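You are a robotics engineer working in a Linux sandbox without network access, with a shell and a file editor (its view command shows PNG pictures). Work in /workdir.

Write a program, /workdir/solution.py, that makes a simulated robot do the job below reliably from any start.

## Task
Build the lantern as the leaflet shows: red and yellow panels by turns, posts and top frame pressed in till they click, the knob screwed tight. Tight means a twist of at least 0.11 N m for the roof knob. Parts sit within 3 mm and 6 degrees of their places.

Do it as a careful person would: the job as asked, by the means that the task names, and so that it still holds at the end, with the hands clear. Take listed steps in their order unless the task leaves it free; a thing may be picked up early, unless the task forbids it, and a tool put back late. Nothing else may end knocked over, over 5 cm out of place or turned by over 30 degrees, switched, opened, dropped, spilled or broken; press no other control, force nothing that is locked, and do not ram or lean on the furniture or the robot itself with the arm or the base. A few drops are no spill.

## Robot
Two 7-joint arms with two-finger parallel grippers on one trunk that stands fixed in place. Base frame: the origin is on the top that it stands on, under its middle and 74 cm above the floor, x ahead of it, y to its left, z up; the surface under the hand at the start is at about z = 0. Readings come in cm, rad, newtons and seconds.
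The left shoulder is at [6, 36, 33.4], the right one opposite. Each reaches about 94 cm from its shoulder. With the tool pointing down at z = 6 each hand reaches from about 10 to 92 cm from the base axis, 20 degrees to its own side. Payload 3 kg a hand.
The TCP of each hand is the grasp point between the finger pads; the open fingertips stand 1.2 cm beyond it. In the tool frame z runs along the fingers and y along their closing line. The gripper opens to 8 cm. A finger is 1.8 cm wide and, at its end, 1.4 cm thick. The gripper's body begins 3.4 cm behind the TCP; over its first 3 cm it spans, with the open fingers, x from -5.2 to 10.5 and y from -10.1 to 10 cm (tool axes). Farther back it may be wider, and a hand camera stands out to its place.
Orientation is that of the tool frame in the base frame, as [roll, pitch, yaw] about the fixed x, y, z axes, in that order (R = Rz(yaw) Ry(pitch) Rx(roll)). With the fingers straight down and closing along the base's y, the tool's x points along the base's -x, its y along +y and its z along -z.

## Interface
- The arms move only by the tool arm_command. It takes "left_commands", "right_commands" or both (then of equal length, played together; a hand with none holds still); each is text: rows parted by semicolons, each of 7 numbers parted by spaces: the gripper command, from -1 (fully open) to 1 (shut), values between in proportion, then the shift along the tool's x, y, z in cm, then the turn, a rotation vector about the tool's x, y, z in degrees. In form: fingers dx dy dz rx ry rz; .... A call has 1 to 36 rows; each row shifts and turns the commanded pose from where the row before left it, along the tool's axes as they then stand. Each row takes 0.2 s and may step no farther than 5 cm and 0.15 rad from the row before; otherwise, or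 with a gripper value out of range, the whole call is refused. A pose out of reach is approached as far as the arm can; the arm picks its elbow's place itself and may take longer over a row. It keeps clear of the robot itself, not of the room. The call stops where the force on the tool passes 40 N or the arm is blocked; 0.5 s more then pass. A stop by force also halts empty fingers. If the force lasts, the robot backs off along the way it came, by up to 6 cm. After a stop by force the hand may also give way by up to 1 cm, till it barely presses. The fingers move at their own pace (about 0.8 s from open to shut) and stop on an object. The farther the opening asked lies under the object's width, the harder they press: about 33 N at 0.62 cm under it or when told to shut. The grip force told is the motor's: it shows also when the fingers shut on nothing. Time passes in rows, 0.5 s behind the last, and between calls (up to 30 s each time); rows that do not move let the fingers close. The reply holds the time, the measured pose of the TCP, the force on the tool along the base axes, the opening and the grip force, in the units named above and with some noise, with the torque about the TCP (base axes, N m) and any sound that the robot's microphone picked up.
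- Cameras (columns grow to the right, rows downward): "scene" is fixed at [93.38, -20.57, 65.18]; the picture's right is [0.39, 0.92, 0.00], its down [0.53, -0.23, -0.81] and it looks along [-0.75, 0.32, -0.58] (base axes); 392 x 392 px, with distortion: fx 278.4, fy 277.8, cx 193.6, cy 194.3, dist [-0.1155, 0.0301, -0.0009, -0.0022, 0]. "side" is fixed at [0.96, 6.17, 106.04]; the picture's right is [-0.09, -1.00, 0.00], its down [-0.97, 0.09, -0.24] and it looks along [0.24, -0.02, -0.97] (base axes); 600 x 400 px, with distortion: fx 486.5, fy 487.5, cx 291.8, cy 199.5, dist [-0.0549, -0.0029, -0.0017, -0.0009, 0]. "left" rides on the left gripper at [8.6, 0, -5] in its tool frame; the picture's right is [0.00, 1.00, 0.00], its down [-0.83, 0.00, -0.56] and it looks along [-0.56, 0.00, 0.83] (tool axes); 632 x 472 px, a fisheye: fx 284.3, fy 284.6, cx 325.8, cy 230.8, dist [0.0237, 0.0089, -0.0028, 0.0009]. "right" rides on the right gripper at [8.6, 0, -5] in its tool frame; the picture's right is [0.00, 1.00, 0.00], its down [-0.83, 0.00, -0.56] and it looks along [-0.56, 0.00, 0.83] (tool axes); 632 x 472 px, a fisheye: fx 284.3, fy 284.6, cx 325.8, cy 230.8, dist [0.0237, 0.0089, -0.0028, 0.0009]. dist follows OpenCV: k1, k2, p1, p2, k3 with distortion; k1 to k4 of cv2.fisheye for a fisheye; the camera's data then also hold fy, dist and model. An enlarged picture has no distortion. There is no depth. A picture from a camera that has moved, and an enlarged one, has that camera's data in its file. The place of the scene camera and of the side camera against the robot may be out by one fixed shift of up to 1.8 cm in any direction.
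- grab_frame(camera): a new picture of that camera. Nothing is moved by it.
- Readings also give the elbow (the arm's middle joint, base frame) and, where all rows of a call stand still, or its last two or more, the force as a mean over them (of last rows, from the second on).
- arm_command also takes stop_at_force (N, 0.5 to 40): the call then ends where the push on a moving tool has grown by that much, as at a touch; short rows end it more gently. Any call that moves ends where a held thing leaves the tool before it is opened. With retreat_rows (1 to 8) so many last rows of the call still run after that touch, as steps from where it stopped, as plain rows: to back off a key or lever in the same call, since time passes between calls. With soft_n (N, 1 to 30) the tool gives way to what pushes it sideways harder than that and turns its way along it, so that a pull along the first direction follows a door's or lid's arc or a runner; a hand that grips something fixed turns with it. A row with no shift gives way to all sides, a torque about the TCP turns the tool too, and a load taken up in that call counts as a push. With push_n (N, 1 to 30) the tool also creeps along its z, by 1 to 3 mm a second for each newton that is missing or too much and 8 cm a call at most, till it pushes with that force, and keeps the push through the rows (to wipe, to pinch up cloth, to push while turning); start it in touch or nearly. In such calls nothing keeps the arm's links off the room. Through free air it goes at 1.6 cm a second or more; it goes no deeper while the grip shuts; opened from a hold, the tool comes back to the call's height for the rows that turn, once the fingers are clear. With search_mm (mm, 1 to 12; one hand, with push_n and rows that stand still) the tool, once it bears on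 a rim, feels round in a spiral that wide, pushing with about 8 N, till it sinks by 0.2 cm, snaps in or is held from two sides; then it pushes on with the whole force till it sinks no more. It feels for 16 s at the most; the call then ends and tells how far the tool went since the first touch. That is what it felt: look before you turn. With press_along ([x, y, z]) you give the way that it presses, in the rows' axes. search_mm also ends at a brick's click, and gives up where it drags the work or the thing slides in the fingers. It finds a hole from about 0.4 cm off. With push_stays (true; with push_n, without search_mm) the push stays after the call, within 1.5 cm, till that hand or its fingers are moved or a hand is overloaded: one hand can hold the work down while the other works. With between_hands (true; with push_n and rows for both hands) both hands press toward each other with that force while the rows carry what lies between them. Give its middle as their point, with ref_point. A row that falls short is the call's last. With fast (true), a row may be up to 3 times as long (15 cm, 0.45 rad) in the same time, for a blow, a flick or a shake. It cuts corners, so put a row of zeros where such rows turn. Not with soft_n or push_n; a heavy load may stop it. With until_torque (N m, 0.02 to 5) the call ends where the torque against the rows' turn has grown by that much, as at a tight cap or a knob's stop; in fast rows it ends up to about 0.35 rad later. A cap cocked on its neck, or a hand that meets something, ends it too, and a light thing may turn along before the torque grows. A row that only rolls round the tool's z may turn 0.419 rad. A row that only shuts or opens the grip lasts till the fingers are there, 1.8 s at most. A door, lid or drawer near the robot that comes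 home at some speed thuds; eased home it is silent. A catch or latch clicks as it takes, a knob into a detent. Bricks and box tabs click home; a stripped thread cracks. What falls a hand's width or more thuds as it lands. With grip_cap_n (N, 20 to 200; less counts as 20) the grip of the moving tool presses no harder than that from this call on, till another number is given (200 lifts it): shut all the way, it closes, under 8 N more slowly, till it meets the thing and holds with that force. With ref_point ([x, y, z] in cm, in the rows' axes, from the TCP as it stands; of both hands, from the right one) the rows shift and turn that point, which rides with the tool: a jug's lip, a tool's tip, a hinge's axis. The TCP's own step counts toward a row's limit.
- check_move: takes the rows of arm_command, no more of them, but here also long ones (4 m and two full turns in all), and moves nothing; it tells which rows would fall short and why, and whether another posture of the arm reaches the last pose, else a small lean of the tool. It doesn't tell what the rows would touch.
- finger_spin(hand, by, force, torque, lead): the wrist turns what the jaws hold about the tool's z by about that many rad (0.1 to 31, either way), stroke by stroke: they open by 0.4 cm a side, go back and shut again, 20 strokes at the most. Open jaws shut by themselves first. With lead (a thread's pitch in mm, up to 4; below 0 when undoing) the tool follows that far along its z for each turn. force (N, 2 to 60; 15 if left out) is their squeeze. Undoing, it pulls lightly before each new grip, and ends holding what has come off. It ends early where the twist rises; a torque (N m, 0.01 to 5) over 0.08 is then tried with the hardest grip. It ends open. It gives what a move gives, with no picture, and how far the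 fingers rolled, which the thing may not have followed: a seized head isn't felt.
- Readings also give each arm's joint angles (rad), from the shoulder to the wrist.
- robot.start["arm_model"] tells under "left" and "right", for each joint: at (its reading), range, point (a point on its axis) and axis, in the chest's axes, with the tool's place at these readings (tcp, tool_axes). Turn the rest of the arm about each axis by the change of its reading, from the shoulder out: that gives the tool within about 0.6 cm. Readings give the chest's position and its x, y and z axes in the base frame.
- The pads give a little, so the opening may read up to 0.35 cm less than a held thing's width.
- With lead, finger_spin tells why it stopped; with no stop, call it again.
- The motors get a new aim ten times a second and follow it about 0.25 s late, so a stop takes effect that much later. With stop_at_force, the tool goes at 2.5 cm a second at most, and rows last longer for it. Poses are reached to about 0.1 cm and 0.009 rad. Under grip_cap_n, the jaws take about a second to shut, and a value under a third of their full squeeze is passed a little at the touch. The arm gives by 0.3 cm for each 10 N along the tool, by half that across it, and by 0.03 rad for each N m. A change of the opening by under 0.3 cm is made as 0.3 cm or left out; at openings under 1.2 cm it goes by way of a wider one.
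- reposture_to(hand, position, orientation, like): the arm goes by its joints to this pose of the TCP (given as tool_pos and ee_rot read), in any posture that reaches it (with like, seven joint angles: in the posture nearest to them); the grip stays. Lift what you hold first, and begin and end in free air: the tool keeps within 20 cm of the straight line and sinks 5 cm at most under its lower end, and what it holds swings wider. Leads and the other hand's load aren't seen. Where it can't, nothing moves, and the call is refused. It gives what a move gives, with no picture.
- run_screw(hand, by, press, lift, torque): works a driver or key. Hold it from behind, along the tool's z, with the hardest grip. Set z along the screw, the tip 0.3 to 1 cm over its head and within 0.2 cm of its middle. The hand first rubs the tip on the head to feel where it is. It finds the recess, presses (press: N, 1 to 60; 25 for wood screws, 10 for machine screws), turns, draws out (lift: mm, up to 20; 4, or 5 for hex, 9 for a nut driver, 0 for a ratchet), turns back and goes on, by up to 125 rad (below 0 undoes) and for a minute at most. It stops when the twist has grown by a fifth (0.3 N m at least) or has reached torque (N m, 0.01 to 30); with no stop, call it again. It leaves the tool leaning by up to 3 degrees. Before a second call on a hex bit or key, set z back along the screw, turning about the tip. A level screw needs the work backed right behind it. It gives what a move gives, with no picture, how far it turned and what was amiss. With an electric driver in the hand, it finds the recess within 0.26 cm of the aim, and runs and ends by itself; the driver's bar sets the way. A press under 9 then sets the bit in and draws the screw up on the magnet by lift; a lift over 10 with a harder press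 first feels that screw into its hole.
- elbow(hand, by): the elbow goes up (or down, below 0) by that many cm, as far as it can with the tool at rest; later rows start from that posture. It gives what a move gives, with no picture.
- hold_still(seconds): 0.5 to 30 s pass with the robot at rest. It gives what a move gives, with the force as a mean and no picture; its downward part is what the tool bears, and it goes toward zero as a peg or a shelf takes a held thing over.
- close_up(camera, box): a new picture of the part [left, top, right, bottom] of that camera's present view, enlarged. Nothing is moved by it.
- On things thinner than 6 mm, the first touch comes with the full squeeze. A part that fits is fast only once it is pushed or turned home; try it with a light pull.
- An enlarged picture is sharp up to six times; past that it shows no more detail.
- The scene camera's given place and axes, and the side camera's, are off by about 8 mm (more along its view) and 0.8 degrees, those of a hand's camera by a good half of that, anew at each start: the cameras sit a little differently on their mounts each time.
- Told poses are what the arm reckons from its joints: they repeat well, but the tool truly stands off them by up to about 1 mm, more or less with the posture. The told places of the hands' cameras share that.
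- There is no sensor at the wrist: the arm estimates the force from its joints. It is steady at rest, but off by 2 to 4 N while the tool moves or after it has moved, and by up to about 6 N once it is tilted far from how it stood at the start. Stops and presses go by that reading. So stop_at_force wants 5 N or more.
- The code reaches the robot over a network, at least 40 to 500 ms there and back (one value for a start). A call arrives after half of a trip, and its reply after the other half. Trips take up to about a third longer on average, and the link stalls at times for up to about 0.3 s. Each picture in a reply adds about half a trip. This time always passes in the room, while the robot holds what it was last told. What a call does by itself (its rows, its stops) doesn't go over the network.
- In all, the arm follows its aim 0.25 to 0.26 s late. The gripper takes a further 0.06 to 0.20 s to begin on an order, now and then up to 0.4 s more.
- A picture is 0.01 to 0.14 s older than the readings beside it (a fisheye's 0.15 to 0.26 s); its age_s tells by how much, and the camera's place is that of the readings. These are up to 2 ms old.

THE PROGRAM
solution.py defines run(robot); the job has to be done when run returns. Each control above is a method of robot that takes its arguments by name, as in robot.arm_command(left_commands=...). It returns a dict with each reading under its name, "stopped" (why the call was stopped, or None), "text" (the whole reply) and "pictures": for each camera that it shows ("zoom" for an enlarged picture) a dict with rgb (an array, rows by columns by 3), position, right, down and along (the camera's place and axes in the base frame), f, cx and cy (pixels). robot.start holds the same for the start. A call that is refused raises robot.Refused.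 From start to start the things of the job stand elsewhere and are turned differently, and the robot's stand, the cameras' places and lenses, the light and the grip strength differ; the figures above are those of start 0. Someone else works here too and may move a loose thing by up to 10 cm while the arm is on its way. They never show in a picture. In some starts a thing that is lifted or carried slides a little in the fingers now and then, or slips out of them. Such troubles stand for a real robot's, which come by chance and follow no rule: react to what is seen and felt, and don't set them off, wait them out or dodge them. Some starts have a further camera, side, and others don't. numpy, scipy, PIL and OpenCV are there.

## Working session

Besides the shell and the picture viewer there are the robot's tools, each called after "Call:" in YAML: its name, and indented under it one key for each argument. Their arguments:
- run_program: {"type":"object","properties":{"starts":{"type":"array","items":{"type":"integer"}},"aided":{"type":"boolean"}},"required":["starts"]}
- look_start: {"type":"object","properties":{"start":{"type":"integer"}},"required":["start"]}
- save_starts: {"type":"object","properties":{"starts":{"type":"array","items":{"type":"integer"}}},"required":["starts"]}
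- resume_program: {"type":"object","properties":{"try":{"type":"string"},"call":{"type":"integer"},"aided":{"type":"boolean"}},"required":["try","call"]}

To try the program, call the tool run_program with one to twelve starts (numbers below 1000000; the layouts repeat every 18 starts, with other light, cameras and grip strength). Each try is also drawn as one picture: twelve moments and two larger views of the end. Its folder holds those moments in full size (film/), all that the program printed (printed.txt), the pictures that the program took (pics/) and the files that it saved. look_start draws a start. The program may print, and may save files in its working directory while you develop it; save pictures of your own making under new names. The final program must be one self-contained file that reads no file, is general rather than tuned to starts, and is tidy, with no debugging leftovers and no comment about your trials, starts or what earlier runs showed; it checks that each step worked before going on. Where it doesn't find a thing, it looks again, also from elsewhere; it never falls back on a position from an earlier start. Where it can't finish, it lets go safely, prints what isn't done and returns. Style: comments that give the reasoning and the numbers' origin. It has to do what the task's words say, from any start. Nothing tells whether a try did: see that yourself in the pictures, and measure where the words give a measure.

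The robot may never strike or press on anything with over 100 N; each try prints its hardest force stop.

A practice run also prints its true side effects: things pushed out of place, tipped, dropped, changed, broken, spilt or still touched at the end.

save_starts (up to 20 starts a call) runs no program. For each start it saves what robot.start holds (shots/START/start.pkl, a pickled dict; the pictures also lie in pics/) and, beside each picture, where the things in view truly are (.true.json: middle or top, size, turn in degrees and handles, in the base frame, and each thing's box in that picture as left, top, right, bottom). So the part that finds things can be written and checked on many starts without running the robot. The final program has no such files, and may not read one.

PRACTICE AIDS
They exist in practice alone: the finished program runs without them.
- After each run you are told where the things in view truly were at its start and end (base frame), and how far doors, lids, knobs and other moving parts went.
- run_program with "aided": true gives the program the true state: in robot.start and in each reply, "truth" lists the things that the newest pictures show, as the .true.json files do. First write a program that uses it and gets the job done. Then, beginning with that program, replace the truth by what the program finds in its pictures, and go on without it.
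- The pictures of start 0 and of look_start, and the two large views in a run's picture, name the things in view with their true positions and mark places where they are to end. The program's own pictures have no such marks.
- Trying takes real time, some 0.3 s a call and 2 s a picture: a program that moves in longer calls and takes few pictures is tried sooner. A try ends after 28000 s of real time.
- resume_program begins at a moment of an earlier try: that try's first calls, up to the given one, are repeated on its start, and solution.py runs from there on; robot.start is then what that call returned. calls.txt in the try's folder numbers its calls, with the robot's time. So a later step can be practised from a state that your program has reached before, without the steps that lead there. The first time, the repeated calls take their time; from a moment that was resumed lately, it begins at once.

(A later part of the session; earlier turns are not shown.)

```bash
cd /workdir && cat src/4_finding.py
```

```text
# ------------------------------------------------------------------------------------------------
# Finding things by their colours
# ------------------------------------------------------------------------------------------------

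SEEN = 0.3          # colour score; a thing that is there scores from 0.35 (half hidden) to 0.9


def chroma(rgb):
    """Log ratios of red and blue to green, which light and shade leave alone."""
    return np.log(rgb[..., ::2] / rgb[..., 1:2])


def table_chroma(views):
    """The bare table's colour, against which a camera's colour cast is taken out. It is the
    commonest colour in front of the robot, at the table's height."""
    spots, found = lattice(np.arange(5, 60, 2), np.arange(-60, 61, 2), [0]), []
    for view in views:
        pixels = view.project(spots)
        found.append(chroma(sample(view.rgb, pixels[None])[0][view.usable(pixels)]))
    found = np.vstack(found)
    peers = [(length(found - colour) < 0.04).sum() * (colour[0] > colour[1]) for colour in found[::5]]
    typical = found[::5][np.argmax(peers)]
    return np.median(found[length(found - typical) < 0.08], axis=0)


def colour_maps(view, table):
    """For each colour a picture that runs from -1 (surely not) over 1 (it) to 2 (vividly it). The
    limits lie halfway between the measured colours of the parts, relative to the table's."""
    red, blue = np.moveaxis(chroma(view.rgb) - table.astype(np.float32), -1, 0)
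    cool = blue - red
    maps = {"blue": (cool - 0.42) / 0.12,
            "red": (red - 0.45) / 0.12,
            "brown": (0.13 - np.hypot(red - 0.25, blue + 0.16)) / 0.06,
            "gold": np.minimum(-blue - 0.33, 0.55 - red) / 0.1,
            "amber": (-blue - 0.14) / 0.08,
            "straw": (0.11 - np.hypot(red - 0.06, blue + 0.18)) / 0.05,
            "pale": np.minimum((cool - 0.05) / 0.04, (0.4 - cool) / 0.1)}
    rows, columns = np.indices(red.shape)
    usable = view.usable(np.dstack([columns, rows])) & ~covered(view, view.blockers)
    return {name: np.clip(value, -1, 2) * usable for name, value in maps.items()}


def depths(view, spheres):
    """For each pixel the distance of the nearest sphere that covers it; infinite where none does."""
    image = np.full(view.rgb.shape[:2], np.inf, np.float32)
    spheres = spheres[np.argsort(-length(spheres[:, :3] - view.eye))]
    rays = spheres[:, :3] - view.eye
    near = (unit(rays) @ view.pose[:3, 2] > 0.1) & (length(rays) > spheres[:, 3])
    for pixel, distance, radius in zip(view.project(spheres[near, :3]), length(rays[near]), spheres[near, 3]):
        size = int(1.1 * view.picture["f"] * radius / distance) + 1
        cv2.circle(image, (int(pixel[0]), int(pixel[1])), size, distance, -1)
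    return image


def covered(view, spheres, margin=0.4):
    """The part of the picture that the spheres cover."""
    return np.isfinite(depths(view, spheres + [0, 0, 0, margin]))


def around(point, radius=13):
    """The area in which a thing is sought first: it may have been moved by 10 cm."""
    return [(middle - radius, middle + radius) for middle in point[:2]]


class Search:
    """Scores poses of one kind against the colours in some views.

    Where a known thing covers the picture nothing speaks against a pose, since the thing may hide
    it. Only a vivid colour speaks for it there, and none that the thing has itself."""

    def __init__(self, kind, views, known):
        self.kind, self.marks, self.layers = kind, kind.marks, []
        for view in views:
            maps = {colour: np.minimum(view.colours[colour], 1) for colour, _, _ in kind.marks}
            pieces = [(other, covered(view, moved_balls(pose, other.spheres)))
                      for thing in known if thing.kind is not TRAY for other, pose in thing.pieces]
            for colour, image in maps.items():
                for other, mask in sorted(pieces, key=lambda piece: colour in piece[0].colours):
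                    image[mask] = np.maximum(view.colours[colour][mask] - 1, 0) * (colour not in other.colours)
            self.layers.append((view, maps))

    def agreements(self, poses):
        """For each group of marks, how well the views bear it out at each pose: from -1 to 1."""
        trusts = [np.minimum(1, 40 / length(poses[:, :3, 3] - view.eye)) ** 2 * self.kind.facing(poses, view.eye)
                  for view, _ in self.layers]
        for colour, sign, points in self.marks:
            marks, total, weight = apply(poses, points), 0, 0.1
            for (view, maps), trust in zip(self.layers, trusts):
                value = sample(maps[colour], view.project(marks))
                total = total + trust * sign * value.mean(1)
                weight = weight + trust * (0.25 + 0.75 * (value != 0).mean(1))
            yield total / weight

    def scores(self, poses):
        """About 1 for a pose that all views confirm; 0 or less where there is nothing."""
        groups = list(self.agreements(poses.astype(np.float32)))
        # Bare table meets every "should not", so the worst group of marks counts for half.
        return (np.min(groups, axis=0) + np.mean(groups, axis=0)) / 2

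    def refine(self, poses, sigma, rounds=7, brood=500):
        """The best pose near the given ones, by a random search that narrows, and its score."""
        for k in range(rounds):
            parents = poses[RANDOM.integers(len(poses), size=brood)]
            steps = RANDOM.normal(size=(brood, 6)) * sigma * 0.7 ** k
            children = parents.copy()
            children[:, :3, :3] = Rotation.from_rotvec(steps[:, 3:]).as_matrix() @ parents[:, :3, :3]
            children[:, :3, 3] += steps[:, :3] + (parents - children)[:, :3, :3] @ self.kind.middle
            poses = np.vstack([poses, children])
            scores = self.scores(poses)
            poses = poses[np.argsort(-scores)[:10]]
        return poses[0], scores.max()

    def seeds(self, spots, rests, yaws=None):
        """For each rest pose in each direction: the 20 best of all spots for it, and their scores."""
        for rest in rests:
            period = self.kind.period if abs(rest[2, 2]) > 0.9 else 360
            for yaw in yaws or np.arange(0, max(period, 1), 15):
                poses = np.repeat([turn("z", yaw) @ self.kind.centred(rest)], len(spots), 0)
                poses[:, :3, 3] += spots
                scores = self.scores(poses)
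                top = np.argsort(-scores)[:20]
                yield poses[top], scores[top]

    def best(self, spots, rests, yaws=None):
        poses, scores = map(np.concatenate, zip(*self.seeds(spots, rests, yaws)))
        size = np.ptp(self.kind.spheres[:, :2], axis=0).max()
        return self.refine(poses[np.argsort(-scores)[:20]], spread(0.4 + 0.03 * size, 0, 0, 8))


def patch_near(view, image, point, radius):
    """Pixels along the border of the main patches of a colour round a point, and their area in cm2."""
    scale, centre = view.picture["f"] / length(point - view.eye), view.project(point)
    mask = cv2.morphologyEx((image > 0.2).astype(np.uint8), cv2.MORPH_OPEN, np.ones((3, 3)))
    borders = [border[:, 0] for border in cv2.findContours(mask, cv2.RETR_EXTERNAL, cv2.CHAIN_APPROX_NONE)[0]]
    areas = np.array([cv2.contourArea(border) / scale ** 2 * (length(border.mean(0) - centre) < radius * scale)
                      for border in borders] + [0])
    main = np.flatnonzero(areas > max(0.15, 0.2 * areas.max()))
    if not len(main):
        return None, 0
    border = np.vstack([borders[k] for k in main])
    return border[np.linspace(0, len(border) - 1, 24).astype(int)], areas[main].sum()


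class CloseSearch(Search):
    """A search for a part whose place is roughly known, but which may lie anyhow.

    From some sides the marks beside a small part lie in front of it. So these are left out, and a
    pose has to account for the part's whole patch of colour instead."""

    def __init__(self, thing, views, table):
        kind = thing.kind
        super().__init__(kind, views, [other for other in table.things if other is not thing])
        self.table, self.guess = table, apply(thing.pose, kind.marks[0][2]).mean(0)
        radius = 2 + 0.6 * np.ptp(kind.marks[0][2], axis=0).max()
        patches = [(view, *patch_near(view, maps[kind.marks[0][0]], self.guess, radius)) for view, maps in self.layers]
        largest = max(area for _, _, area in patches)
        self.borders = [(view, border) for view, border, area in patches if area > 0.15 * largest and kind.small]
        if self.borders:
            self.marks = kind.marks[:1]

    def agreements(self, poses):
        yield from super().agreements(poses)
        centres, misses = apply(poses, self.kind.spheres[:, :3]), []
        for view, border in self.borders:
            apart = cdist(view.project(centres).reshape(-1, 2), border).reshape(len(poses), -1, len(border))
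            apart *= (length(centres - view.eye) / view.picture["f"])[..., None]
            misses.append(np.clip((apart - self.kind.spheres[:, 3:]).min(1), 0, 1.5).mean(1))
        if misses:
            yield 1 - 3 * np.mean(misses, axis=0)

    def askew(self, anchor):
        """The best poses that differ from one another, however turned: a part may lean on another thing."""
        poses = np.tile(np.eye(4), (3000, 1, 1))
        poses[:, :3, :3] = Rotation.random(len(poses), random_state=RANDOM).as_matrix()
        poses[:, :3, 3] = anchor - apply(poses, self.marks[0][2]).mean(1)
        poses = poses[np.argsort(-self.scores(poses))]
        for _ in range(4):
            yield self.refine(poses[:1], spread(0.6, 0.6, 10, 10), 9, 200)
            alike = poses[:, :3, 2] @ poses[0, :3, 2] > 0.9
            poses = poses[~(alike & (np.abs(poses[:, :3, 1] @ poses[0, :3, 1]) > (0.9 if self.kind.period else -1)))]

    def candidates(self):
        """Likely poses, the best first, each with how far it may be off. Lying level counts for more."""
        def misses(point):
            return np.concatenate([point - self.guess]
                                  + [view.project(point) - border.mean(0) for view, border in self.borders])

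        anchor = least_squares(misses, self.guess).x        # the point that shows in the middle of the patches
        seeds = list(self.seeds(self.table.spots(*around(anchor, 3.5), 0.5), self.kind.rests))
        top = max(scores[0] for _, scores in seeds)
        found = [(*self.refine(poses, spread(0.3, 0, 0, 4), 4, 100), spread(0.3, 0.08, 0.7, 5))
                 for poses, scores in seeds if scores[0] > top - 0.3]
        found += [(pose, score - 0.1, spread(0.4, 0.4, 5, 5)) for pose, score in self.askew(anchor)]
        found.sort(key=lambda entry: -entry[1])
        return [(pose, sigma) for pose, score, sigma in found[:30] if score > found[0][1] - 0.2]


class RimSearch(Search):
    """A search for a panel that has fallen among the lantern's parts. These hide or tinge much of
    its colour, so it goes mainly by the step from the painted field to the dark rim."""

    def __init__(self, thing, views, table):
        kind = self.kind = thing.kind
        self.rim = chosen(kind.outline(np.array([0, 9, 5])), slice(1, 60, 3))      # the field's four sides
        self.centre, self.layers = table.lantern.middle, []
        alike = np.vstack([NO_BALLS] + [moved_balls(pose, part.spheres) for other in table.things
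                                        if other is not thing for part, pose in other.pieces
                                        if part is YELLOW or kind is RED and part in (RED, POST, ROOF)])
        for view in views:
            scale = view.picture["f"] / length(self.centre - view.eye)      # px to the cm
            # For each of 16 directions, how far (cm) each pixel is from an edge that darkens that way.
            fall = -scale * np.dstack(np.gradient(np.log(view.rgb[..., 0]))[::-1])
            gaps = [cv2.distanceTransform(np.uint8((length(fall) < 1.2) | (unit(fall) @ way < 0.93)), cv2.DIST_L2, 3)
                    for way in circle(1, 0, 16)[:, :2]]
            # Where its colour shows and no known part accounts for that.
            patch = np.uint8((view.colours[kind.marks[0][0]] > 0.2) & ~covered(view, alike, 0.15))
            patch = cv2.morphologyEx(patch, cv2.MORPH_OPEN, np.ones((3, 3)))
            known = depths(view, np.vstack([table.spheres(thing) * [1, 1, 1, 0.85], view.blockers]))
            self.layers.append((view, np.array(gaps) / scale, patch, known))

    @staticmethod
    def places(view, points, known):
        """The rows and columns of the points, and which of them stand free in front of the known things."""
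        pixels = view.project(points)
        column, row = np.moveaxis(np.clip(pixels, 0, np.array(known.shape[::-1]) - 1).astype(int), -1, 0)
        return (row, column), view.usable(pixels) & (length(points - view.eye) < known[row, column] - 0.6)

    def scores(self, poses):
        total = 0
        for view, gaps, patch, known in self.layers:
            away = ((view.eye - poses[:, :3, 3]) * poses[:, :3, 1]).sum(1) < 0
            faces = np.where(away[:, None, None], poses @ turn("z", 180), poses)
            points = apply(faces, self.rim.points)
            along, out = (view.project(apply(faces, self.rim.points + 0.1 * way)) - view.project(points)
                          for way in (self.rim.along, self.rim.across))
            out -= unit(along) * (out * unit(along)).sum(-1, keepdims=True)
            ways = np.rint(np.arctan2(out[..., 1], out[..., 0]) * 8 / np.pi).astype(int) % 16
            where, free = self.places(view, points, known)
            rim = (free * (1 - 2.5 * np.minimum(gaps[(ways, *where)], 0.6))).mean(1)
            where, free = self.places(view, apply(poses, self.kind.marks[0][2]), known)
            total = total + (rim + (free * patch[where]).mean(1)) * self.kind.facing(poses, view.eye)
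        return total / len(self.layers)

    def candidates(self):
        """The likeliest poses of those whose field holds a point that shows its colour from most sides."""
        points, votes = self.centre + RANDOM.uniform([-13, -13, -6], [13, 13, 9], (100000, 3)), 0
        for view, _, patch, known in self.layers:
            where, free = self.places(view, points, known)
            votes = votes + free * (patch[where] - 0.3)
        poses = np.tile(np.eye(4), (40000, 1, 1))
        poses[:, :3, :3] = Rotation.random(len(poses), random_state=RANDOM).as_matrix()
        held = apply(poses, RANDOM.uniform([-1.7, 0, 1.7], [1.7, 0, 10.5], (len(poses), 1, 3)))[:, 0]
        poses[:, :3, 3] = RANDOM.choice(points[np.argsort(-votes)[:150]], len(poses)) - held
        found = [self.refine(poses[k][None], spread(0.6, 0.6, 8, 8), 8, 200)
                 for k in np.argsort(-self.scores(poses))[:30]]
        return sorted(found, key=lambda entry: -entry[1])[:4]


class Blot(Kind):
    """Just a bit of a kind's colour, at any height: that shows however the part has come to lie."""
    spheres = balls(np.zeros((1, 3)), 0.3)
    rests = [shift(0, 0, height) for height in (1, 2.5, 4, 6, 9, 13)]

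    def __init__(self, kind):
        self.marks = [(kind.marks[0][0], 1, circle(0.25, 0, 3))]


class Thing:
    def __init__(self, kind, pose, known=False):
        self.kind, self.pose = kind, pose
        self.known = known          # its pose is known well enough to choose a grip
        self.set_down = 0           # how often it has been set down for a new grip
        self.stuck = 0              # how often no grip could move it
        self.failed = []            # the arms and tool poses with which it went wrong
        self.perch = None           # its place on the lantern, if it fell while over that

    @property
    def spheres(self):
        return moved_balls(self.pose, self.kind.spheres)

    @property
    def pieces(self):
        """The kinds and poses of the parts that it is made of."""
        return [(kind, self.pose @ seat) for kind, seat in getattr(self.kind, "parts", [(self.kind, STANDING)])]

    @property
    def middle(self):
        return self.spheres[:, :3].mean(0)

    def fell_at(self, point):
        """Guesses that it lies under the point."""
        self.pose = self.kind.rests[:2][-1]
        self.pose = shift(*(point - self.middle)[:2]) @ self.pose

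    def found_at(self, pose):
        """Of the upright poses that look alike, it takes the one that is turned the least."""
        if self.kind.period and pose[2, 2] > 0.9:
            turned = heading(pose[:3, 0]) - heading(self.pose[:3, 0])
            pose = pose @ turn("z", wrapped(turned, self.kind.period) - turned)
        self.pose = pose


class Table:
    """What is known to stand on the table."""
    AREA = (-8, 70), (-64, 64)      # as far as the arms can work

    def __init__(self):
        self.things, self.lantern = [], None
        self.stands = {POST: [], RED: [], YELLOW: []}     # the trays' sockets and slots

    @property
    def racks(self):
        """The walls of the sockets and slots, which are 1.6 cm high."""
        return np.vstack([NO_BALLS] + [balls(apply(socket, UP[None]), 0.7) for socket in self.stands[POST]]
                         + [moved_balls(slot, SLOT.spheres) for slot in self.stands[RED]])

    def of(self, kind):
        return [thing for thing in self.things if thing.kind is kind]

    def spheres(self, *without):
        return np.vstack([NO_BALLS] + [thing.spheres for thing in self.things if thing not in without])

    def floor(self, points):
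        """The height of the top under each point: the base, a tray's floor or the table."""
        heights = np.zeros(len(points))
        for tray in self.of(TRAY):
            heights[np.all(np.abs(apply(inverse(tray.pose), points)[:, :2]) < TRAY.half, 1)] = TRAY.floor
        if self.lantern in self.things:
            heights[length(points[:, :2] - self.lantern.pose[:2, 3]) < 6.8] = BASE.top
        return heights

    def spots(self, xs, ys, step):
        points = lattice(np.arange(*xs, step), np.arange(*ys, step), [0])
        return points + self.floor(points)[:, None] * UP

    def search(self, kind, views, *without):
        return Search(kind, views, [thing for thing in self.things if thing not in without])

    def find(self, kind, views, area=AREA, rests=None, yaws=None, without=()):
        """The likeliest pose of a thing of this kind, and its score."""
        step = np.clip(np.ptp(kind.marks[0][2], axis=0).max() / 7, 0.5 if kind is CANDLE else 0.9, 2.5)
        spots = self.spots(*area, step) * [1, 1, not isinstance(kind, (Tray, Lantern))]
        return self.search(kind, views, *without).best(spots, rests or kind.rests, yaws)

    def seek(self, thing, views, area):
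        """Moves the thing's pose to where it shows best; returns whether it shows well enough."""
        pose, score = self.find(thing.kind, views, area, without=[thing])
        note("seek", thing.kind.name, describe(pose), score)  #DEV
        if thing.kind.small and score < 0.45:
            blot, strength = self.find(Blot(thing.kind), views, area, without=[thing])
            note("  blot", describe(blot), strength)  #DEV
            if strength > 0.55:
                marks = apply(pose, thing.kind.marks[0][2])
                pose, score = shift(*(blot[:3, 3] - marks.mean(0))) @ pose, strength
        if score > SEEN:
            thing.found_at(pose)
        return score > SEEN

    def read_racks(self, views):
        """Each tray has a row of six places, 4.2 cm apart, along one of its long sides."""
        def rows(offset):
            return [np.array([tray.pose @ shift(4.2 * (k - 2.5), side * offset, TRAY.floor) @ turn("z", 90)
                              for k in range(6)]) for tray in self.of(TRAY) for side in (-1, 1)]

        search = self.search(POST, views)
        sockets = max(rows(10.75), key=lambda row: search.scores(row).sum())
        self.things += [Thing(POST, pose, known=True) for pose in sockets]
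        searches = self.search(RED, views), self.search(YELLOW, views)
        slots = max(rows(9.75), key=lambda row: np.maximum(*(s.scores(row) for s in searches)).sum())
        # Only a panel's top shows past its neighbours, and only where it is seen from the side.
        votes, tops = np.zeros(6), apply(slots, lattice([-1.4, -0.7, 0.7, 1.4], [0], [8.5, 9.2, 9.9]))
        for view in views:
            sight = tops.mean(1) - view.eye
            facing = np.abs(unit(sight) @ slots[0][:3, 1]) * (40 / length(sight)) ** 2
            redness = np.minimum(view.colours["red"], 1) - np.minimum(view.colours["straw"], 1)
            votes += facing * sample(redness, view.project(tops)).mean(1)
        self.things += [Thing(RED if vote > np.median(votes) else YELLOW, pose, known=True)
                        for pose, vote in zip(slots, votes)]
        slots = list(slots)
        self.stands = {POST: list(sockets), RED: slots, YELLOW: slots}

    def move_tray(self, tray, pose):
        """Gives the tray a new pose, and takes its rack and all that stands on it along."""
        before = tray.pose

        def taken_along(place):
            on_it = np.all(np.abs((inverse(before) @ place)[:2, 3]) < TRAY.half)
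            return pose @ inverse(before) @ place if on_it else place

        for thing in self.things:
            thing.pose = taken_along(thing.pose)
        for stands in (self.stands[POST], self.stands[RED]):
            stands[:] = map(taken_along, stands)

    def is_stand(self, kind, pose):
        """Whether a part with this pose stands in a socket or slot of a tray."""
        stands = self.stands.get(kind, ())
        return pose[2, 2] > 0.97 and any(length(stand[:3, 3] - pose[:3, 3]) < 1.2 for stand in stands)

    def racked(self, thing):
        return self.is_stand(thing.kind, thing.pose)

    def has_panel_at(self, pose, without):
        """Whether a known panel has its painted field where a panel with this pose would."""
        return any(length(((place - pose) @ shift(0, 0, 6.1))[:3, 3]) < 1 for thing in self.things
                   if thing is not without for kind, place in thing.pieces if isinstance(kind, Panel))

    def remember_stand(self, thing):
        """A part that stands untouched in its rack shows exactly where that socket or slot is."""
        stands = self.stands[thing.kind]
        mouth = apply(thing.pose, 1.5 * UP[None])[0]
        nearest = np.argmin([length(stand[:3, 3] - mouth) for stand in stands])
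        stands[nearest] = shift(*mouth[:2], thing.pose[2, 3]) @ turn("z", heading(thing.pose[:3, 0]))
```

```bash
cd /workdir && sed -n '253,400p' runs/058_start225/log.txt | grep -v "settle" | cut -c1-170 | head -90
```

```text
 497 ===== red panel (36.39 40.48 0.60 T0.0 y90.0) 537.3 call 357
 500 twisted [-0.742  0.681  1.826  2.344 -0.744  1.663 -3.163]
 505 UNTWIST left (41.99 8.41 39.99 t0.1 h43 y-47) [ 0.648 -0.328  0.005  2.244  0.003  1.225 -0.162]
 505 WAY 3.5 left (36.39 40.48 9.50 t0.0 h136 y-90) -> (30.25 1.16 10.10 t0.2 h-147 y-148) True 0.3
 508 travel left (41.39 40.48 16.50 t0.0 h136 y-90) [-0.04  -0.018  0.01  -0.003  0.001  0.005] None via z40
 509   fit#43 red panel  (36.49 40.52 0.60 T1.5 y89.7) step [ 0.03 -0.1  -0.  ] [ 1.5 -0.  -0.3] share 1.00 n50 dbt [0.09 0.06 0.05]
 509       truth fish panel err [ 0.23  0.02 -0.01] tilt 1 yaw -90.0
 516 gripped red panel 0.26 [ 0.005 -0.     0.048]
 518 FORCED DROP (36.79 40.47 17.77 t1.4 h-9 y-90) (36.57 40.51 8.82 T1.4 y89.8)
 524 travel left (32.34 -2.25 25.15 t0.2 h-147 y-148) [ 0.099  0.014 -0.081  0.002  0.    -0.003] None via z25
 524 SETBACK the red panel slipped out
 524 ===== red panel (26.76 -2.25 0.15 t90.0 h-180 y45) 573.8 call 381
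 525 FIRST 0.0 0 left (28.11 4.44 28.30 t0.0 h-60 y120)
 528 travel left (28.11 4.44 28.30 t0.0 h-60 y120) [-0.077  0.024  0.059  0.001  0.002  0.005] None via z28
 530   fit#44 lantern  (27.61 5.64 0.02 T0.2 y31.7) step [ 0.08 -0.    0.02] [-0.  -0.1  0. ] share 0.86 n683 dbt [0.01 0.02 0.03]
 530       lean [] [([27.5, 5.7, 1.2], -88.0)]
 532 FIRST 0.4 0 left (34.73 -1.50 25.85 t15.0 h-30 y150)
 533 travel left (34.73 -1.50 25.85 t15.0 h-30 y150) [ 0.031  0.02   0.069 -0.002 -0.001 -0.003] None via z28
 536 FIRST 0.8 0 left (30.28 1.27 26.55 t0.0 h120 y-60)
 540 travel left (30.28 1.27 26.55 t0.0 h120 y-60) [-0.03  -0.019 -0.015  0.002  0.001  0.   ] None via z27
 543   fit#45 red panel  (30.10 1.03 1.46 T0.3 y31.2) step [-0.22 -0.04  0.26] [ 0.  -0.1 -0.5] share 0.40 n48 dbt [0.07 0.06 0.1 ]
 543       truth lantern post err [ 2.38  1.31 -0.34] tilt 0 yaw -57.0
 543   fit#46 red panel  (30.77 1.35 1.66 T0.8 y31.8) step [ 0.52 -0.12 -0.74] [0.8 0.2 0.1] share 0.38 n46 dbt [0.07 0.06 0.11]
 543       truth lantern post err [-1.99 -1.61 -0.14] tilt 0 yaw 135.0
 543   fit#47 red panel  (35.89 1.94 3.62 T25.1 y43.2) step [-0.14 -0.13 -0.11] [ 1.8 -2.7  1.3] share 0.14 n12 dbt [0.06 0.11 0.21]
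 543       truth lantern post err [1.31 0.54 1.3 ] tilt 0 yaw 135.0
 543   fit#48 red panel  (34.57 2.17 3.12 T19.2 y36.7) step [-0.09  0.19  0.13] [-1.6 -0.8 -0.2] share 0.09 n7 dbt [0.16 0.1  0.14]
 543       truth lantern post err [0.92 0.87 1.01] tilt 0 yaw 135.0
 544   fit#49 red panel  (34.44 2.62 1.14 T15.3 y32.8) step [0.09 0.46 0.1 ] [ 0.7 -0.3  0.4] share 0.13 n11 dbt [0.11 0.09 0.15]
 544       truth lantern post err [ 1.01  1.02 -0.86] tilt 0 yaw 135.0
 544 perched red panel (30.10 1.03 1.46 T0.3 y31.2) 0.4 48
 545 FIRST 0.9 0 left (32.16 -2.28 19.98 t0.0 h-120 y60)
 548 travel left (32.16 -2.28 19.98 t0.0 h-120 y60) [ 0.023  0.005  0.075 -0.007 -0.001  0.006] None via z27
 550 seek red panel (34.41 13.43 0.15 t90.0 h93 y-42) 0.214
 550   blot (31.61 3.74 6.40 T0.0 y-18.1) 0.328
 551 FIRST 1.8 0 left (36.73 -4.91 19.29 t15.0 h-30 y150)
 557 travel left (36.73 -4.91 19.29 t15.0 h-30 y150) [-0.046  0.026  0.05   0.004  0.003 -0.004] None via z26
 559 seek red panel (23.11 2.16 2.40 T0.0 y111.5) 0.211
 559   blot (32.28 4.74 4.90 T0.0 y-1.4) 0.248
 561 FIRST 0.0 0 left (28.18 4.48 28.32 t0.0 h-60 y120)
 563 travel left (28.18 4.48 28.32 t0.0 h-60 y120) [ 0.045 -0.047 -0.089  0.003 -0.001  0.002] None via z28
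 568 FIRST 0.2 0 left (27.02 6.78 28.32 t0.0 h120 y-60)
 571 travel left (27.02 6.78 28.32 t0.0 h120 y-60) [ 0.046 -0.007 -0.069 -0.001  0.001 -0.004] None via z28
 576 FIRST 0.6 0 left (33.93 9.21 27.19 t15.0 h30 y-150)
 579 travel left (33.93 9.21 27.19 t15.0 h30 y-150) [ 0.1   -0.034  0.004  0.001  0.005  0.003] None via z28
 584 FIRST 0.7 0 left (21.26 2.06 27.19 t15.0 h-150 y30)
 587 travel left (21.26 2.06 27.19 t15.0 h-150 y30) [-0.049  0.07  -0.086 -0.003 -0.002 -0.003] None via z27
 600 rim [('(49.12 -4.59 2.52 T40.6 y-109.1)', np.float64(0.22)), ('(41.40 -7.81 11.21 t45.0 h-156 y-133)', np.float64(0.22)), ('(51.23 -9.23 5.75 t95.3 h-22 y-14)', np.f
 600   fit#50 red panel framed (48.98 -4.35 2.45 T39.4 y-109.4) step [0.01 0.17 0.01] [0.5 1.7 0.7] share 0.06 n6 dbt [0.27 0.18 0.21]
 600       truth lantern post err [13.1  -8.89 -0.6 ] tilt 0 yaw 135.0
 600   fit#51 red panel framed (42.21 -7.85 11.93 t39.7 h-154 y-124) step [0.11 0.13 0.16] [-0.6  0.8 -0.1] share 0.04 n3 dbt [0.28 0.24 0.24]
 600       truth lantern post err [12.57 -9.23  0.39] tilt 0 yaw 135.0
 600   fit#52 red panel framed (41.37 -7.63 11.20 t44.9 h-157 y-134) step [ 0.    0.1  -0.01] [-0.7 -0.2 -0.5] share 0.02 n2 dbt [0.28 0.22 0.24]
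 601       truth lantern post err [12.16 -9.05  0.01] tilt 0 yaw 135.0
 601   fit#53 red panel framed (49.00 -4.06 2.48 T43.7 y-116.3) step [-0.06  0.17 -0.08] [0.7 1.7 1. ] share 0.06 n6 dbt [0.28 0.24 0.25]
 601       truth lantern post err [12.78 -8.64 -0.85] tilt 0 yaw 135.0
 601   fit#54 red panel framed (51.12 -9.20 5.80 t93.7 h-23 y-18) step [-0.09  0.12 -0.11] [-0.8 -1.5 -0.9] share 0.04 n3 dbt [0.28 0.25 0.24]
 601       truth lantern post err [13.28 -9.92 -1.15] tilt 0 yaw 135.0
 601   fit#55 red panel framed (40.16 -4.86 7.17 t83.1 h158 y-11) step [ 0.08 -0.13  0.12] [0.7 1.4 0.9] share 0.10 n9 dbt [0.28 0.27 0.26]
 601       truth lantern post err [12.43 -9.77 -0.78] tilt 0 yaw 135.0
 601   fit#56 red panel framed (51.06 -8.77 5.40 T83.2 y-115.2) step [-0.05  0.08 -0.08] [-0.4 -0.2  0.1] share 0.07 n5 dbt [0.28 0.25 0.24]
 601       truth lantern post err [13.17 -9.68 -1.25] tilt 0 yaw 135.0
 601   fit#57 red panel framed (40.04 -4.78 7.35 t81.0 h160 y175) step [ 0.13 -0.18  0.18] [0.9 1.7 1.1] share 0.10 n9 dbt [0.28 0.26 0.26]
 601       truth lantern post err [12.33 -9.56 -0.82] tilt 0 yaw 135.0
 601 among red panel (40.16 -4.86 7.17 t83.1 h158 y-11) 0.105 9
 601 among red panel (40.04 -4.78 7.35 t81.0 h160 y175) 0.101 9
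 601 among red panel (48.98 -4.35 2.45 T39.4 y-109.4) 0.064 6
 601 among red panel (49.00 -4.06 2.48 T43.7 y-116.3) 0.059 6
 601 among red panel (51.06 -8.77 5.40 T83.2 y-115.2) 0.066 5
 601 among red panel (51.12 -9.20 5.80 t93.7 h-23 y-18) 0.044 3
 601 among red panel (42.21 -7.85 11.93 t39.7 h-154 y-124) 0.042 3
 601 among red panel (41.37 -7.63 11.20 t44.9 h-157 y-134) 0.025 2
 609 travel right (38.00 -34.00 36.00 t0.0 h-165 y15) [ 0.     0.06   0.02  -0.003 -0.003 -0.002] None via z38
 612 travel right (38.00 -29.00 36.00 t0.0 h-90 y90) [0.    0.01  0.06  0.004 0.004 0.   ] None via z36
 616 travel right (34.00 -24.00 36.00 t0.0 h-5 y175) [ 0.06  -0.05  -0.05   0.004 -0.    -0.001] None via z36
 623 seek red panel (31.89 18.35 0.75 t90.0 h-150 y75) 0.196
 624   blot (31.93 3.58 6.40 T0.0 y-2.2) 0.156
 627 travel right (52.00 -44.00 32.00 t0.0 h-10 y170) [ 0.01   0.02   0.09  -0.003  0.004 -0.002] None via z36
 634 travel right (29.00 -54.00 34.00 t0.0 h-170 y10) [-0.08  -0.04  -0.04  -0.002  0.002  0.002] None via z34
 638 travel right (32.00 -10.00 30.00 t0.0 h-0 y180) [ 0.06   0.01  -0.14  -0.004 -0.003  0.   ] None via z34
 651 seek red panel (40.14 -18.74 0.75 t90.0 h-55 y170) 0.188
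 651   blot (23.02 5.91 3.40 T0.0 y-1.0) 0.178
 654 travel right (52.00 -14.00 36.00 t0.0 h-30 y150) [ 0.    -0.01   0.01  -0.001 -0.004  0.003] None via z36
 662 travel left (38.00 34.00 36.00 t0.0 h165 y-15) [-0.09  -0.03  -0.16   0.002  0.002  0.002] None via z38
 665 travel left (38.00 29.00 36.00 t0.0 h90 y-90) [-0.01   0.03   0.04  -0.003  0.002 -0.003] None via z36
 676 seek red panel (45.59 29.65 0.15 t90.0 h91 y-44) 0.171
 676   blot (23.02 5.91 3.40 T0.0 y-1.5) 0.145
 681 travel left (34.00 24.00 36.00 t0.0 h5 y-175) [-0.01  -0.02   0.01   0.004  0.     0.001] None via z36
 685 travel left (52.00 44.00 32.00 t0.0 h10 y-170) [ 0.08  -0.06   0.08   0.     0.002 -0.   ] None via z36
 691 travel left (29.00 54.00 34.00 t0.0 h170 y-10) [-0.02   0.06  -0.13  -0.     0.002 -0.003] None via z34
```

```bash
cd /workdir && sed -n '757,960p' runs/058_start226/log.txt | grep -v "settle" | cut -c1-170 | head -150
```

```text
1167 WAY 28.9 left (43.53 56.41 1.46 t49.9 h86 y86) -> (24.96 40.47 10.90 t40.0 h-0 y180) False 4.4
1170 travel left (43.73 59.36 7.81 t49.9 h86 y86) [ 0.001  0.057  0.081  0.004  0.002 -0.002] None via z26
1172   fit#139 red panel  (42.83 46.19 0.06 t90.1 h-94 y171) step [ 0.01 -0.05 -0.02] [ 0.1 -0.   0. ] share 0.86 n64 dbt [0.03 0.02 0.04]
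1172       truth fish panel err [-0.   -0.02 -0.13] tilt 90 yaw -4.0
1175    ! 861 arm_command ['stopped in row 1 (left hand): the force on the tool changed by as much as was asked; the commanded pose now li']
1177 gripped red panel 4.33 [-0.013  0.     0.064]
1184 travel left (25.01 40.47 25.94 t40.0 h-0 y180) [-0.136  0.08  -0.011 -0.004 -0.007 -0.006] None via z26
1186   fit#140 red panel framed (23.66 40.59 15.51 T1.2 y-89.0) step [ 0.05 -0.03  0.07] [ 0.2 -0.  -1.2] share 0.88 n65 dbt [0.07 0.02 0.03]
1186       truth fish panel err [-0.1  -0.02 -0.1 ] tilt 1 yaw 90.0
1187   fit#141 slot  (23.61 40.47 0.59 T0.0 y-90.2) step [0. 0. 0.] [0. 0. 0.] share 0.00 n0 dbt [0.15 0.15 0.02]
1187       truth blossom panel err [-3.99 -0.03 -0.01] tilt 2 yaw -89.0
1196    ! 874 arm_command ['stopped in row 1 (left hand): the force on the tool changed by as much as was asked; the commanded pose now li']
1196  touch 1.568 [0. 0.] [ 0.003 -0.023] [ 2.7  0.7 -0.9]
1201   fit#142 red panel framed (23.48 40.45 15.58 T0.5 y-90.3) step [-0.02 -0.02  0.  ] [ 0.1 -0.3  0.1] share 0.88 n65 dbt [0.07 0.02 0.03]
1201       truth fish panel err [-0.08  0.05 -0.02] tilt 0 yaw 89.0
1203 FIRST 11.1 0 right (12.61 21.55 51.30 t45.0 h-120 y-120)
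1213 travel right (12.61 21.55 51.30 t45.0 h-120 y-120) [-0.095  0.008  0.036 -0.001  0.005  0.002] None via z51
1221   fit#143 red panel framed (23.57 40.43 15.58 T0.4 y-90.9) step [ 0.04 -0.02 -0.04] [ 0.4 -0.2  0.7] share 0.91 n134 dbt [0.04 0.02 0.03]
1221       truth fish panel err [-0.    0.05 -0.02] tilt 0 yaw 89.0
1221   fit#144 red panel framed (23.58 40.43 15.58 T0.4 y-91.0) step [ 0.05 -0.03 -0.05] [ 0.4 -0.2  0.8] share 0.91 n135 dbt [0.04 0.02 0.04]
1221       truth fish panel err [ 0.01  0.05 -0.02] tilt 0 yaw 89.0
1221   fit#145 red panel framed (23.58 40.43 15.58 T0.5 y-91.0) step [-0.91 -0.01 -1.2 ] [ 0.3 -0.2  0.8] share 0.91 n134 dbt [0.04 0.03 0.04]
1221       truth fish panel err [ 0.02  0.05 -0.02] tilt 0 yaw 89.0
1222   fit#146 slot  (23.61 40.47 0.59 T0.0 y-90.2) step [0. 0. 0.] [0. 0. 0.] share 0.00 n0 dbt [0.15 0.15 0.02]
1222       truth blossom panel err [-3.99 -0.03 -0.01] tilt 2 yaw -89.0
1231    ! 895 arm_command ['stopped in row 3 (left hand): the force on the tool changed by as much as was asked; the commanded pose now li']
1231  touch 2.555 [0. 0.] [0.106 0.012] [-1.2  0.9  2.6]
1235   fit#147 red panel framed (23.53 40.42 15.56 T1.4 y-90.2) step [0.   0.01 0.05] [-0.  -0.1 -0.2] share 0.86 n64 dbt [0.07 0.02 0.03]
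1235       truth fish panel err [-0.03  0.02 -0.04] tilt 1 yaw 90.0
1236   fit#148 slot  (23.61 40.47 0.59 T0.0 y-90.2) step [0. 0. 0.] [0. 0. 0.] share 0.00 n0 dbt [0.15 0.15 0.02]
1236       truth blossom panel err [-3.99 -0.03 -0.01] tilt 2 yaw -89.0
1248    ! 909 arm_command ['stopped in row 1 (left hand): the force on the tool changed by as much as was asked; the commanded pose now li']
1248  touch 1.524 [0.15 0.  ] [0.087 0.027] [ 2.2  0.3 -0.5]
1251    ! 912 arm_command ['stopped in row 1 (left hand): the force on the tool changed by as much as was asked; the commanded pose now li']
1251  touch 1.494 [0.15 0.13] [0.017 0.047] [2.3 1.2 1.8]
1259    ! 919 arm_command ['stopped in row 1 (left hand): the force on the tool changed by as much as was asked; the commanded pose now li']
1259  touch 1.524 [ 0.15 -0.13] [0.077 0.026] [1.8 0.8 0.6]
1267    ! 926 arm_command ['stopped in row 1 (left hand): the force on the tool changed by as much as was asked; the commanded pose now li']
1267  touch -0.076 [0.15 0.26] [ 0.087 -0.022] [2.1 1.9 0.8]
1271 ===== red panel (23.61 40.47 0.59 T0.0 y-90.2) 1365.7 call 929
1283  way? 32.2 right (23.61 40.47 10.19 t15.0 h-0 y180) -> (19.48 40.47 10.19 t15.0 h-0 y180) False right hand would fall short: row 10, 11, 12, 13, 14 (row 10: the arm 
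1283 WAY 32.7 left (23.61 40.47 11.59 t45.0 h-0 y-0) -> (19.48 40.47 11.59 t45.0 h-0 y-0) False 4.4
1286 travel left (31.29 40.45 18.06 t45.0 h-0 y-0) [-0.031  0.11   0.001 -0.003  0.001 -0.001] None via z38
1287   fit#149 red panel  (24.52 40.82 0.59 T3.3 y-89.7) step [-0.35  0.91 -0.  ] [-3.3 -0.   0.5] share 0.28 n14 dbt [0.07 0.18 0.05]
1287       truth fish panel err [-0.97  0.52  0.28] tilt 19 yaw 91.0
1289 travel left (38.00 34.00 36.00 t0.0 h165 y-15) [-0.06  -0.11  -0.01   0.006 -0.002  0.002] None via z36
1293 travel left (38.00 29.00 36.00 t0.0 h90 y-90) [ 0.04  -0.01   0.01  -0.002 -0.002 -0.002] None via z36
1296 travel left (34.00 24.00 36.00 t0.0 h5 y-175) [-0.03  -0.04  -0.04  -0.     0.005  0.007] None via z36
1298   fit#150 tray  (29.57 30.85 -0.00 T0.0 y0.8) step [-0.1  -0.16 -0.  ] [-0.  -0.   0.1] share 0.99 n270 dbt [0.07 0.06 0.01]
1298       truth blossom panel err [ 1.97 -9.65 -0.6 ] tilt 3 yaw -89.0
1298 SETBACK the red panel isn't where it was
1298 ===== red panel (22.92 40.43 0.59 T0.0 y-89.3) 1395.4 call 958
1298 FIRST 1.6 0 left (35.03 33.38 20.11 t45.0 h-30 y-30)
1301 travel left (35.03 33.38 20.11 t45.0 h-30 y-30) [ 0.124  0.011  0.095 -0.002 -0.004 -0.007] None via z36
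1302   fit#151 red panel  (22.35 40.64 0.60 T2.1 y-89.5) step [-0.22 -0.57  0.01] [ 2.1 -0.  -0.1] share 0.16 n8 dbt [0.06 0.19 0.05]
1302       truth fish panel err [-3.66  0.34  0.3 ] tilt 19 yaw 91.0
1303 seek red panel (26.49 28.97 0.75 t90.0 h-175 y50) 0.2
1303   blot (35.11 30.26 3.10 T0.0 y-5.3) 0.224
1304 FIRST 3.2 0 left (31.95 55.96 14.47 t65.0 h60 y60)
1307 travel left (31.95 55.96 14.47 t65.0 h60 y60) [-0.074 -0.06   0.017  0.004  0.     0.002] None via z26
1308 seek red panel (27.17 40.55 0.60 T0.0 y120.4) 0.2
1308   blot (35.14 30.27 3.10 T0.0 y2.1) 0.158
1309 FIRST 0.0 0 left (32.63 3.88 29.01 t0.0 h-30 y150)
1314 travel left (32.63 3.88 29.01 t0.0 h-30 y150) [ 0.014 -0.008  0.022 -0.001  0.     0.   ] None via z29
1316 FIRST 0.3 0 left (30.48 5.01 29.01 t0.0 h150 y-30)
1320 travel left (30.48 5.01 29.01 t0.0 h150 y-30) [-0.095  0.038 -0.038  0.002 -0.004  0.003] None via z29
1323 twisted [-0.239 -0.84   1.045  2.555  0.761  1.216 -0.23 ]
1325 UNTWIST left (42.02 4.99 40.03 t0.0 h40 y-50) [ 0.684 -0.262  0.024  2.18   0.007  1.223 -0.171]
1325 FIRST 0.8 0 left (35.12 10.70 27.90 t15.0 h60 y-120)
1326 travel left (35.12 10.70 27.90 t15.0 h60 y-120) [ 0.065  0.003 -0.015 -0.003  0.003  0.002] None via z40
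1329 FIRST 1.0 0 left (28.00 -1.81 27.90 t15.0 h-120 y60)
1332 travel left (28.00 -1.81 27.90 t15.0 h-120 y60) [-0.026  0.027  0.005  0.001 -0.002  0.005] None via z28
1341 rim [('(32.74 10.95 1.95 t94.2 h93 y-105)', np.float64(0.34)), ('(33.28 10.81 2.76 t86.8 h90 y15)', np.float64(0.33)), ('(34.87 0.36 3.40 t82.8 h-55 y95)', np.float6
1341   fit#152 red panel framed (33.11 11.18 1.46 t93.3 h94 y-102) step [ 0.45  0.23 -0.57] [0.8 1.9 0.7] share 0.33 n49 dbt [0.06 0.09 0.14]
1341       truth lantern base err [3.01 1.31 0.58] tilt 0 yaw -86.0
1341   fit#153 red panel framed (34.07 -0.96 2.17 t86.5 h-85 y-103) step [ 0.47  0.13 -0.58] [0.6 1.7 1.2] share 0.35 n52 dbt [0.05 0.07 0.14]
1341       truth lantern base err [3.12 0.11 0.63] tilt 0 yaw -86.0
1341   fit#154 red panel framed (33.19 11.03 2.45 t87.2 h93 y35) step [ 0.18  0.23 -0.27] [-0.4  0.9  3. ] share 0.34 n49 dbt [0.05 0.07 0.14]
1341       truth candle holder err [ 2.99  1.15 -0.42] tilt 0 yaw -124.0
1341   fit#155 red panel framed (33.83 -1.12 1.74 t93.7 h-87 y24) step [ 0.2   0.13 -0.29] [0.5 0.6 2.6] share 0.32 n50 dbt [0.05 0.06 0.15]
1341       truth candle holder err [ 3.06 -0.04 -0.51] tilt 0 yaw -124.0
1342   fit#156 red panel framed (34.76 0.50 3.31 t83.1 h-57 y94) step [ 0.03  0.25 -0.06] [ 0.2  0.3 -1.9] share 0.38 n64 dbt [0.06 0.05 0.11]
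1342       truth candle holder err [1.25 0.66 0.05] tilt 0 yaw -124.0
1342   fit#157 red panel framed (27.85 10.48 2.07 T83.7 y36.4) step [-0.11  0.29  0.08] [ 1.5 -0.5 -0.2] share 0.23 n46 dbt [0.06 0.07 0.12]
1342       truth candle holder err [0.48 1.6  0.07] tilt 0 yaw -124.0
1342   fit#158 red panel framed (35.32 9.16 0.50 T53.2 y135.7) step [-0.04  0.03 -0.11] [-1.6 -1.8 -0.6] share 0.28 n60 dbt [0.06 0.05 0.11]
1342       truth battery candle err [ 1.52  1.73 -1.21] tilt 0 yaw 71.0
1342   fit#159 red panel framed (28.29 2.51 7.65 t53.6 h-137 y139) step [-0.01  0.06 -0.17] [-1.  -1.8 -0.9] share 0.23 n57 dbt [0.07 0.06 0.11]
1342       truth battery candle err [ 0.9   1.15 -0.61] tilt 0 yaw 71.0
1342 among red panel (34.76 0.50 3.31 t83.1 h-57 y94) 0.379 64
1342 among red panel (34.07 -0.96 2.17 t86.5 h-85 y-103) 0.349 52
1342 among red panel (35.32 9.16 0.50 T53.2 y135.7) 0.279 60
1342 among red panel (33.19 11.03 2.45 t87.2 h93 y35) 0.336 49
1342 among red panel (33.83 -1.12 1.74 t93.7 h-87 y24) 0.325 50
1342 among red panel (33.11 11.18 1.46 t93.3 h94 y-102) 0.331 49
1342 among red panel (28.29 2.51 7.65 t53.6 h-137 y139) 0.234 57
1342 among red panel (27.85 10.48 2.07 T83.7 y36.4) 0.232 46
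1342 twisted [ 0.047 -0.368  1.035  2.405  0.099  1.063  2.018]
1346 UNTWIST left (41.97 -1.68 40.04 t0.2 h-34 y-55) [ 0.707 -0.12   0.098  2.03   0.012  1.236 -0.171]
1347 travel left (38.00 34.00 36.00 t0.0 h165 y-15) [ 0.06  -0.01   0.09  -0.001  0.003 -0.003] None via z40
1350 travel left (38.00 29.00 36.00 t0.0 h90 y-90) [-0.03   0.01  -0.02   0.001 -0.004 -0.   ] None via z36
1353 travel left (34.00 24.00 36.00 t0.0 h5 y-175) [0.01  0.03  0.02  0.001 0.004 0.002] None via z36
1359 seek red panel (27.00 39.48 0.60 T0.0 y124.9) 0.2
1360   blot (26.36 41.31 9.60 T0.0 y4.2) 0.36
1362 travel left (52.00 44.00 32.00 t0.0 h10 y-170) [ 0.09  -0.03  -0.05   0.002 -0.002  0.006] None via z36
1364 twisted [ 1.166 -0.703 -1.182  2.311 -0.686  1.23  -2.616]
1366 UNTWIST left (42.01 43.97 39.99 t0.0 h-80 y10) [-0.209 -0.6   -0.007  2.471 -0.003  1.271 -0.04 ]
1367 travel left (29.00 54.00 34.00 t0.0 h170 y-10) [-0.03  -0.08   0.02   0.002  0.003  0.002] None via z40
1371 travel left (32.00 10.00 30.00 t0.0 h0 y-180) [ 0.09   0.03   0.1   -0.006  0.     0.   ] None via z34
1381 seek red panel (43.03 39.66 0.75 t90.0 h-1 y-136) 0.19
1381   blot (25.98 40.40 1.60 T0.0 y2.0) 0.361
1384 travel left (52.00 14.00 36.00 t0.0 h30 y-150) [-0.06  -0.08   0.07   0.001  0.001  0.002] None via z36
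1390 travel right (38.00 -34.00 36.00 t0.0 h-165 y15) [-0.03   0.07  -0.02   0.    -0.004  0.001] None via z38
1392 travel right (38.00 -29.00 36.00 t0.0 h-90 y90) [ 0.02  -0.05  -0.01  -0.005  0.006 -0.002] None via z36
1403 seek red panel (43.05 39.65 0.75 t90.0 h-1 y-136) 0.187
1403   blot (25.98 40.41 1.60 T0.0 y-0.7) 0.328
1407 travel right (34.00 -24.00 36.00 t0.0 h-5 y175) [ 0.04   0.07  -0.06   0.002  0.002 -0.   ] None via z36
1409 travel right (52.00 -44.00 32.00 t0.0 h-10 y170) [ 0.01   0.03   0.02   0.002  0.002 -0.001] None via z36
1416 travel right (29.00 -54.00 34.00 t0.0 h-170 y10) [-0.03  -0.09  -0.05  -0.001 -0.002 -0.   ] None via z34
1430 seek red panel (46.29 -20.34 0.15 t90.0 h-89 y136) 0.171
1431   blot (26.41 41.49 9.60 T0.0 y2.2) 0.211
1441 travel right (32.00 -10.00 30.00 t0.0 h-0 y180) [ 0.02  -0.01  -0.06   0.001  0.002  0.   ] None via z34
1443 travel right (52.00 -14.00 36.00 t0.0 h-30 y150) [-0.01   0.1    0.01   0.002 -0.004  0.001] None via z36
1455 seek red panel (46.32 -20.33 0.15 t90.0 h-89 y136) 0.178
1455   blot (26.40 41.48 9.60 T0.0 y2.3) 0.198
```

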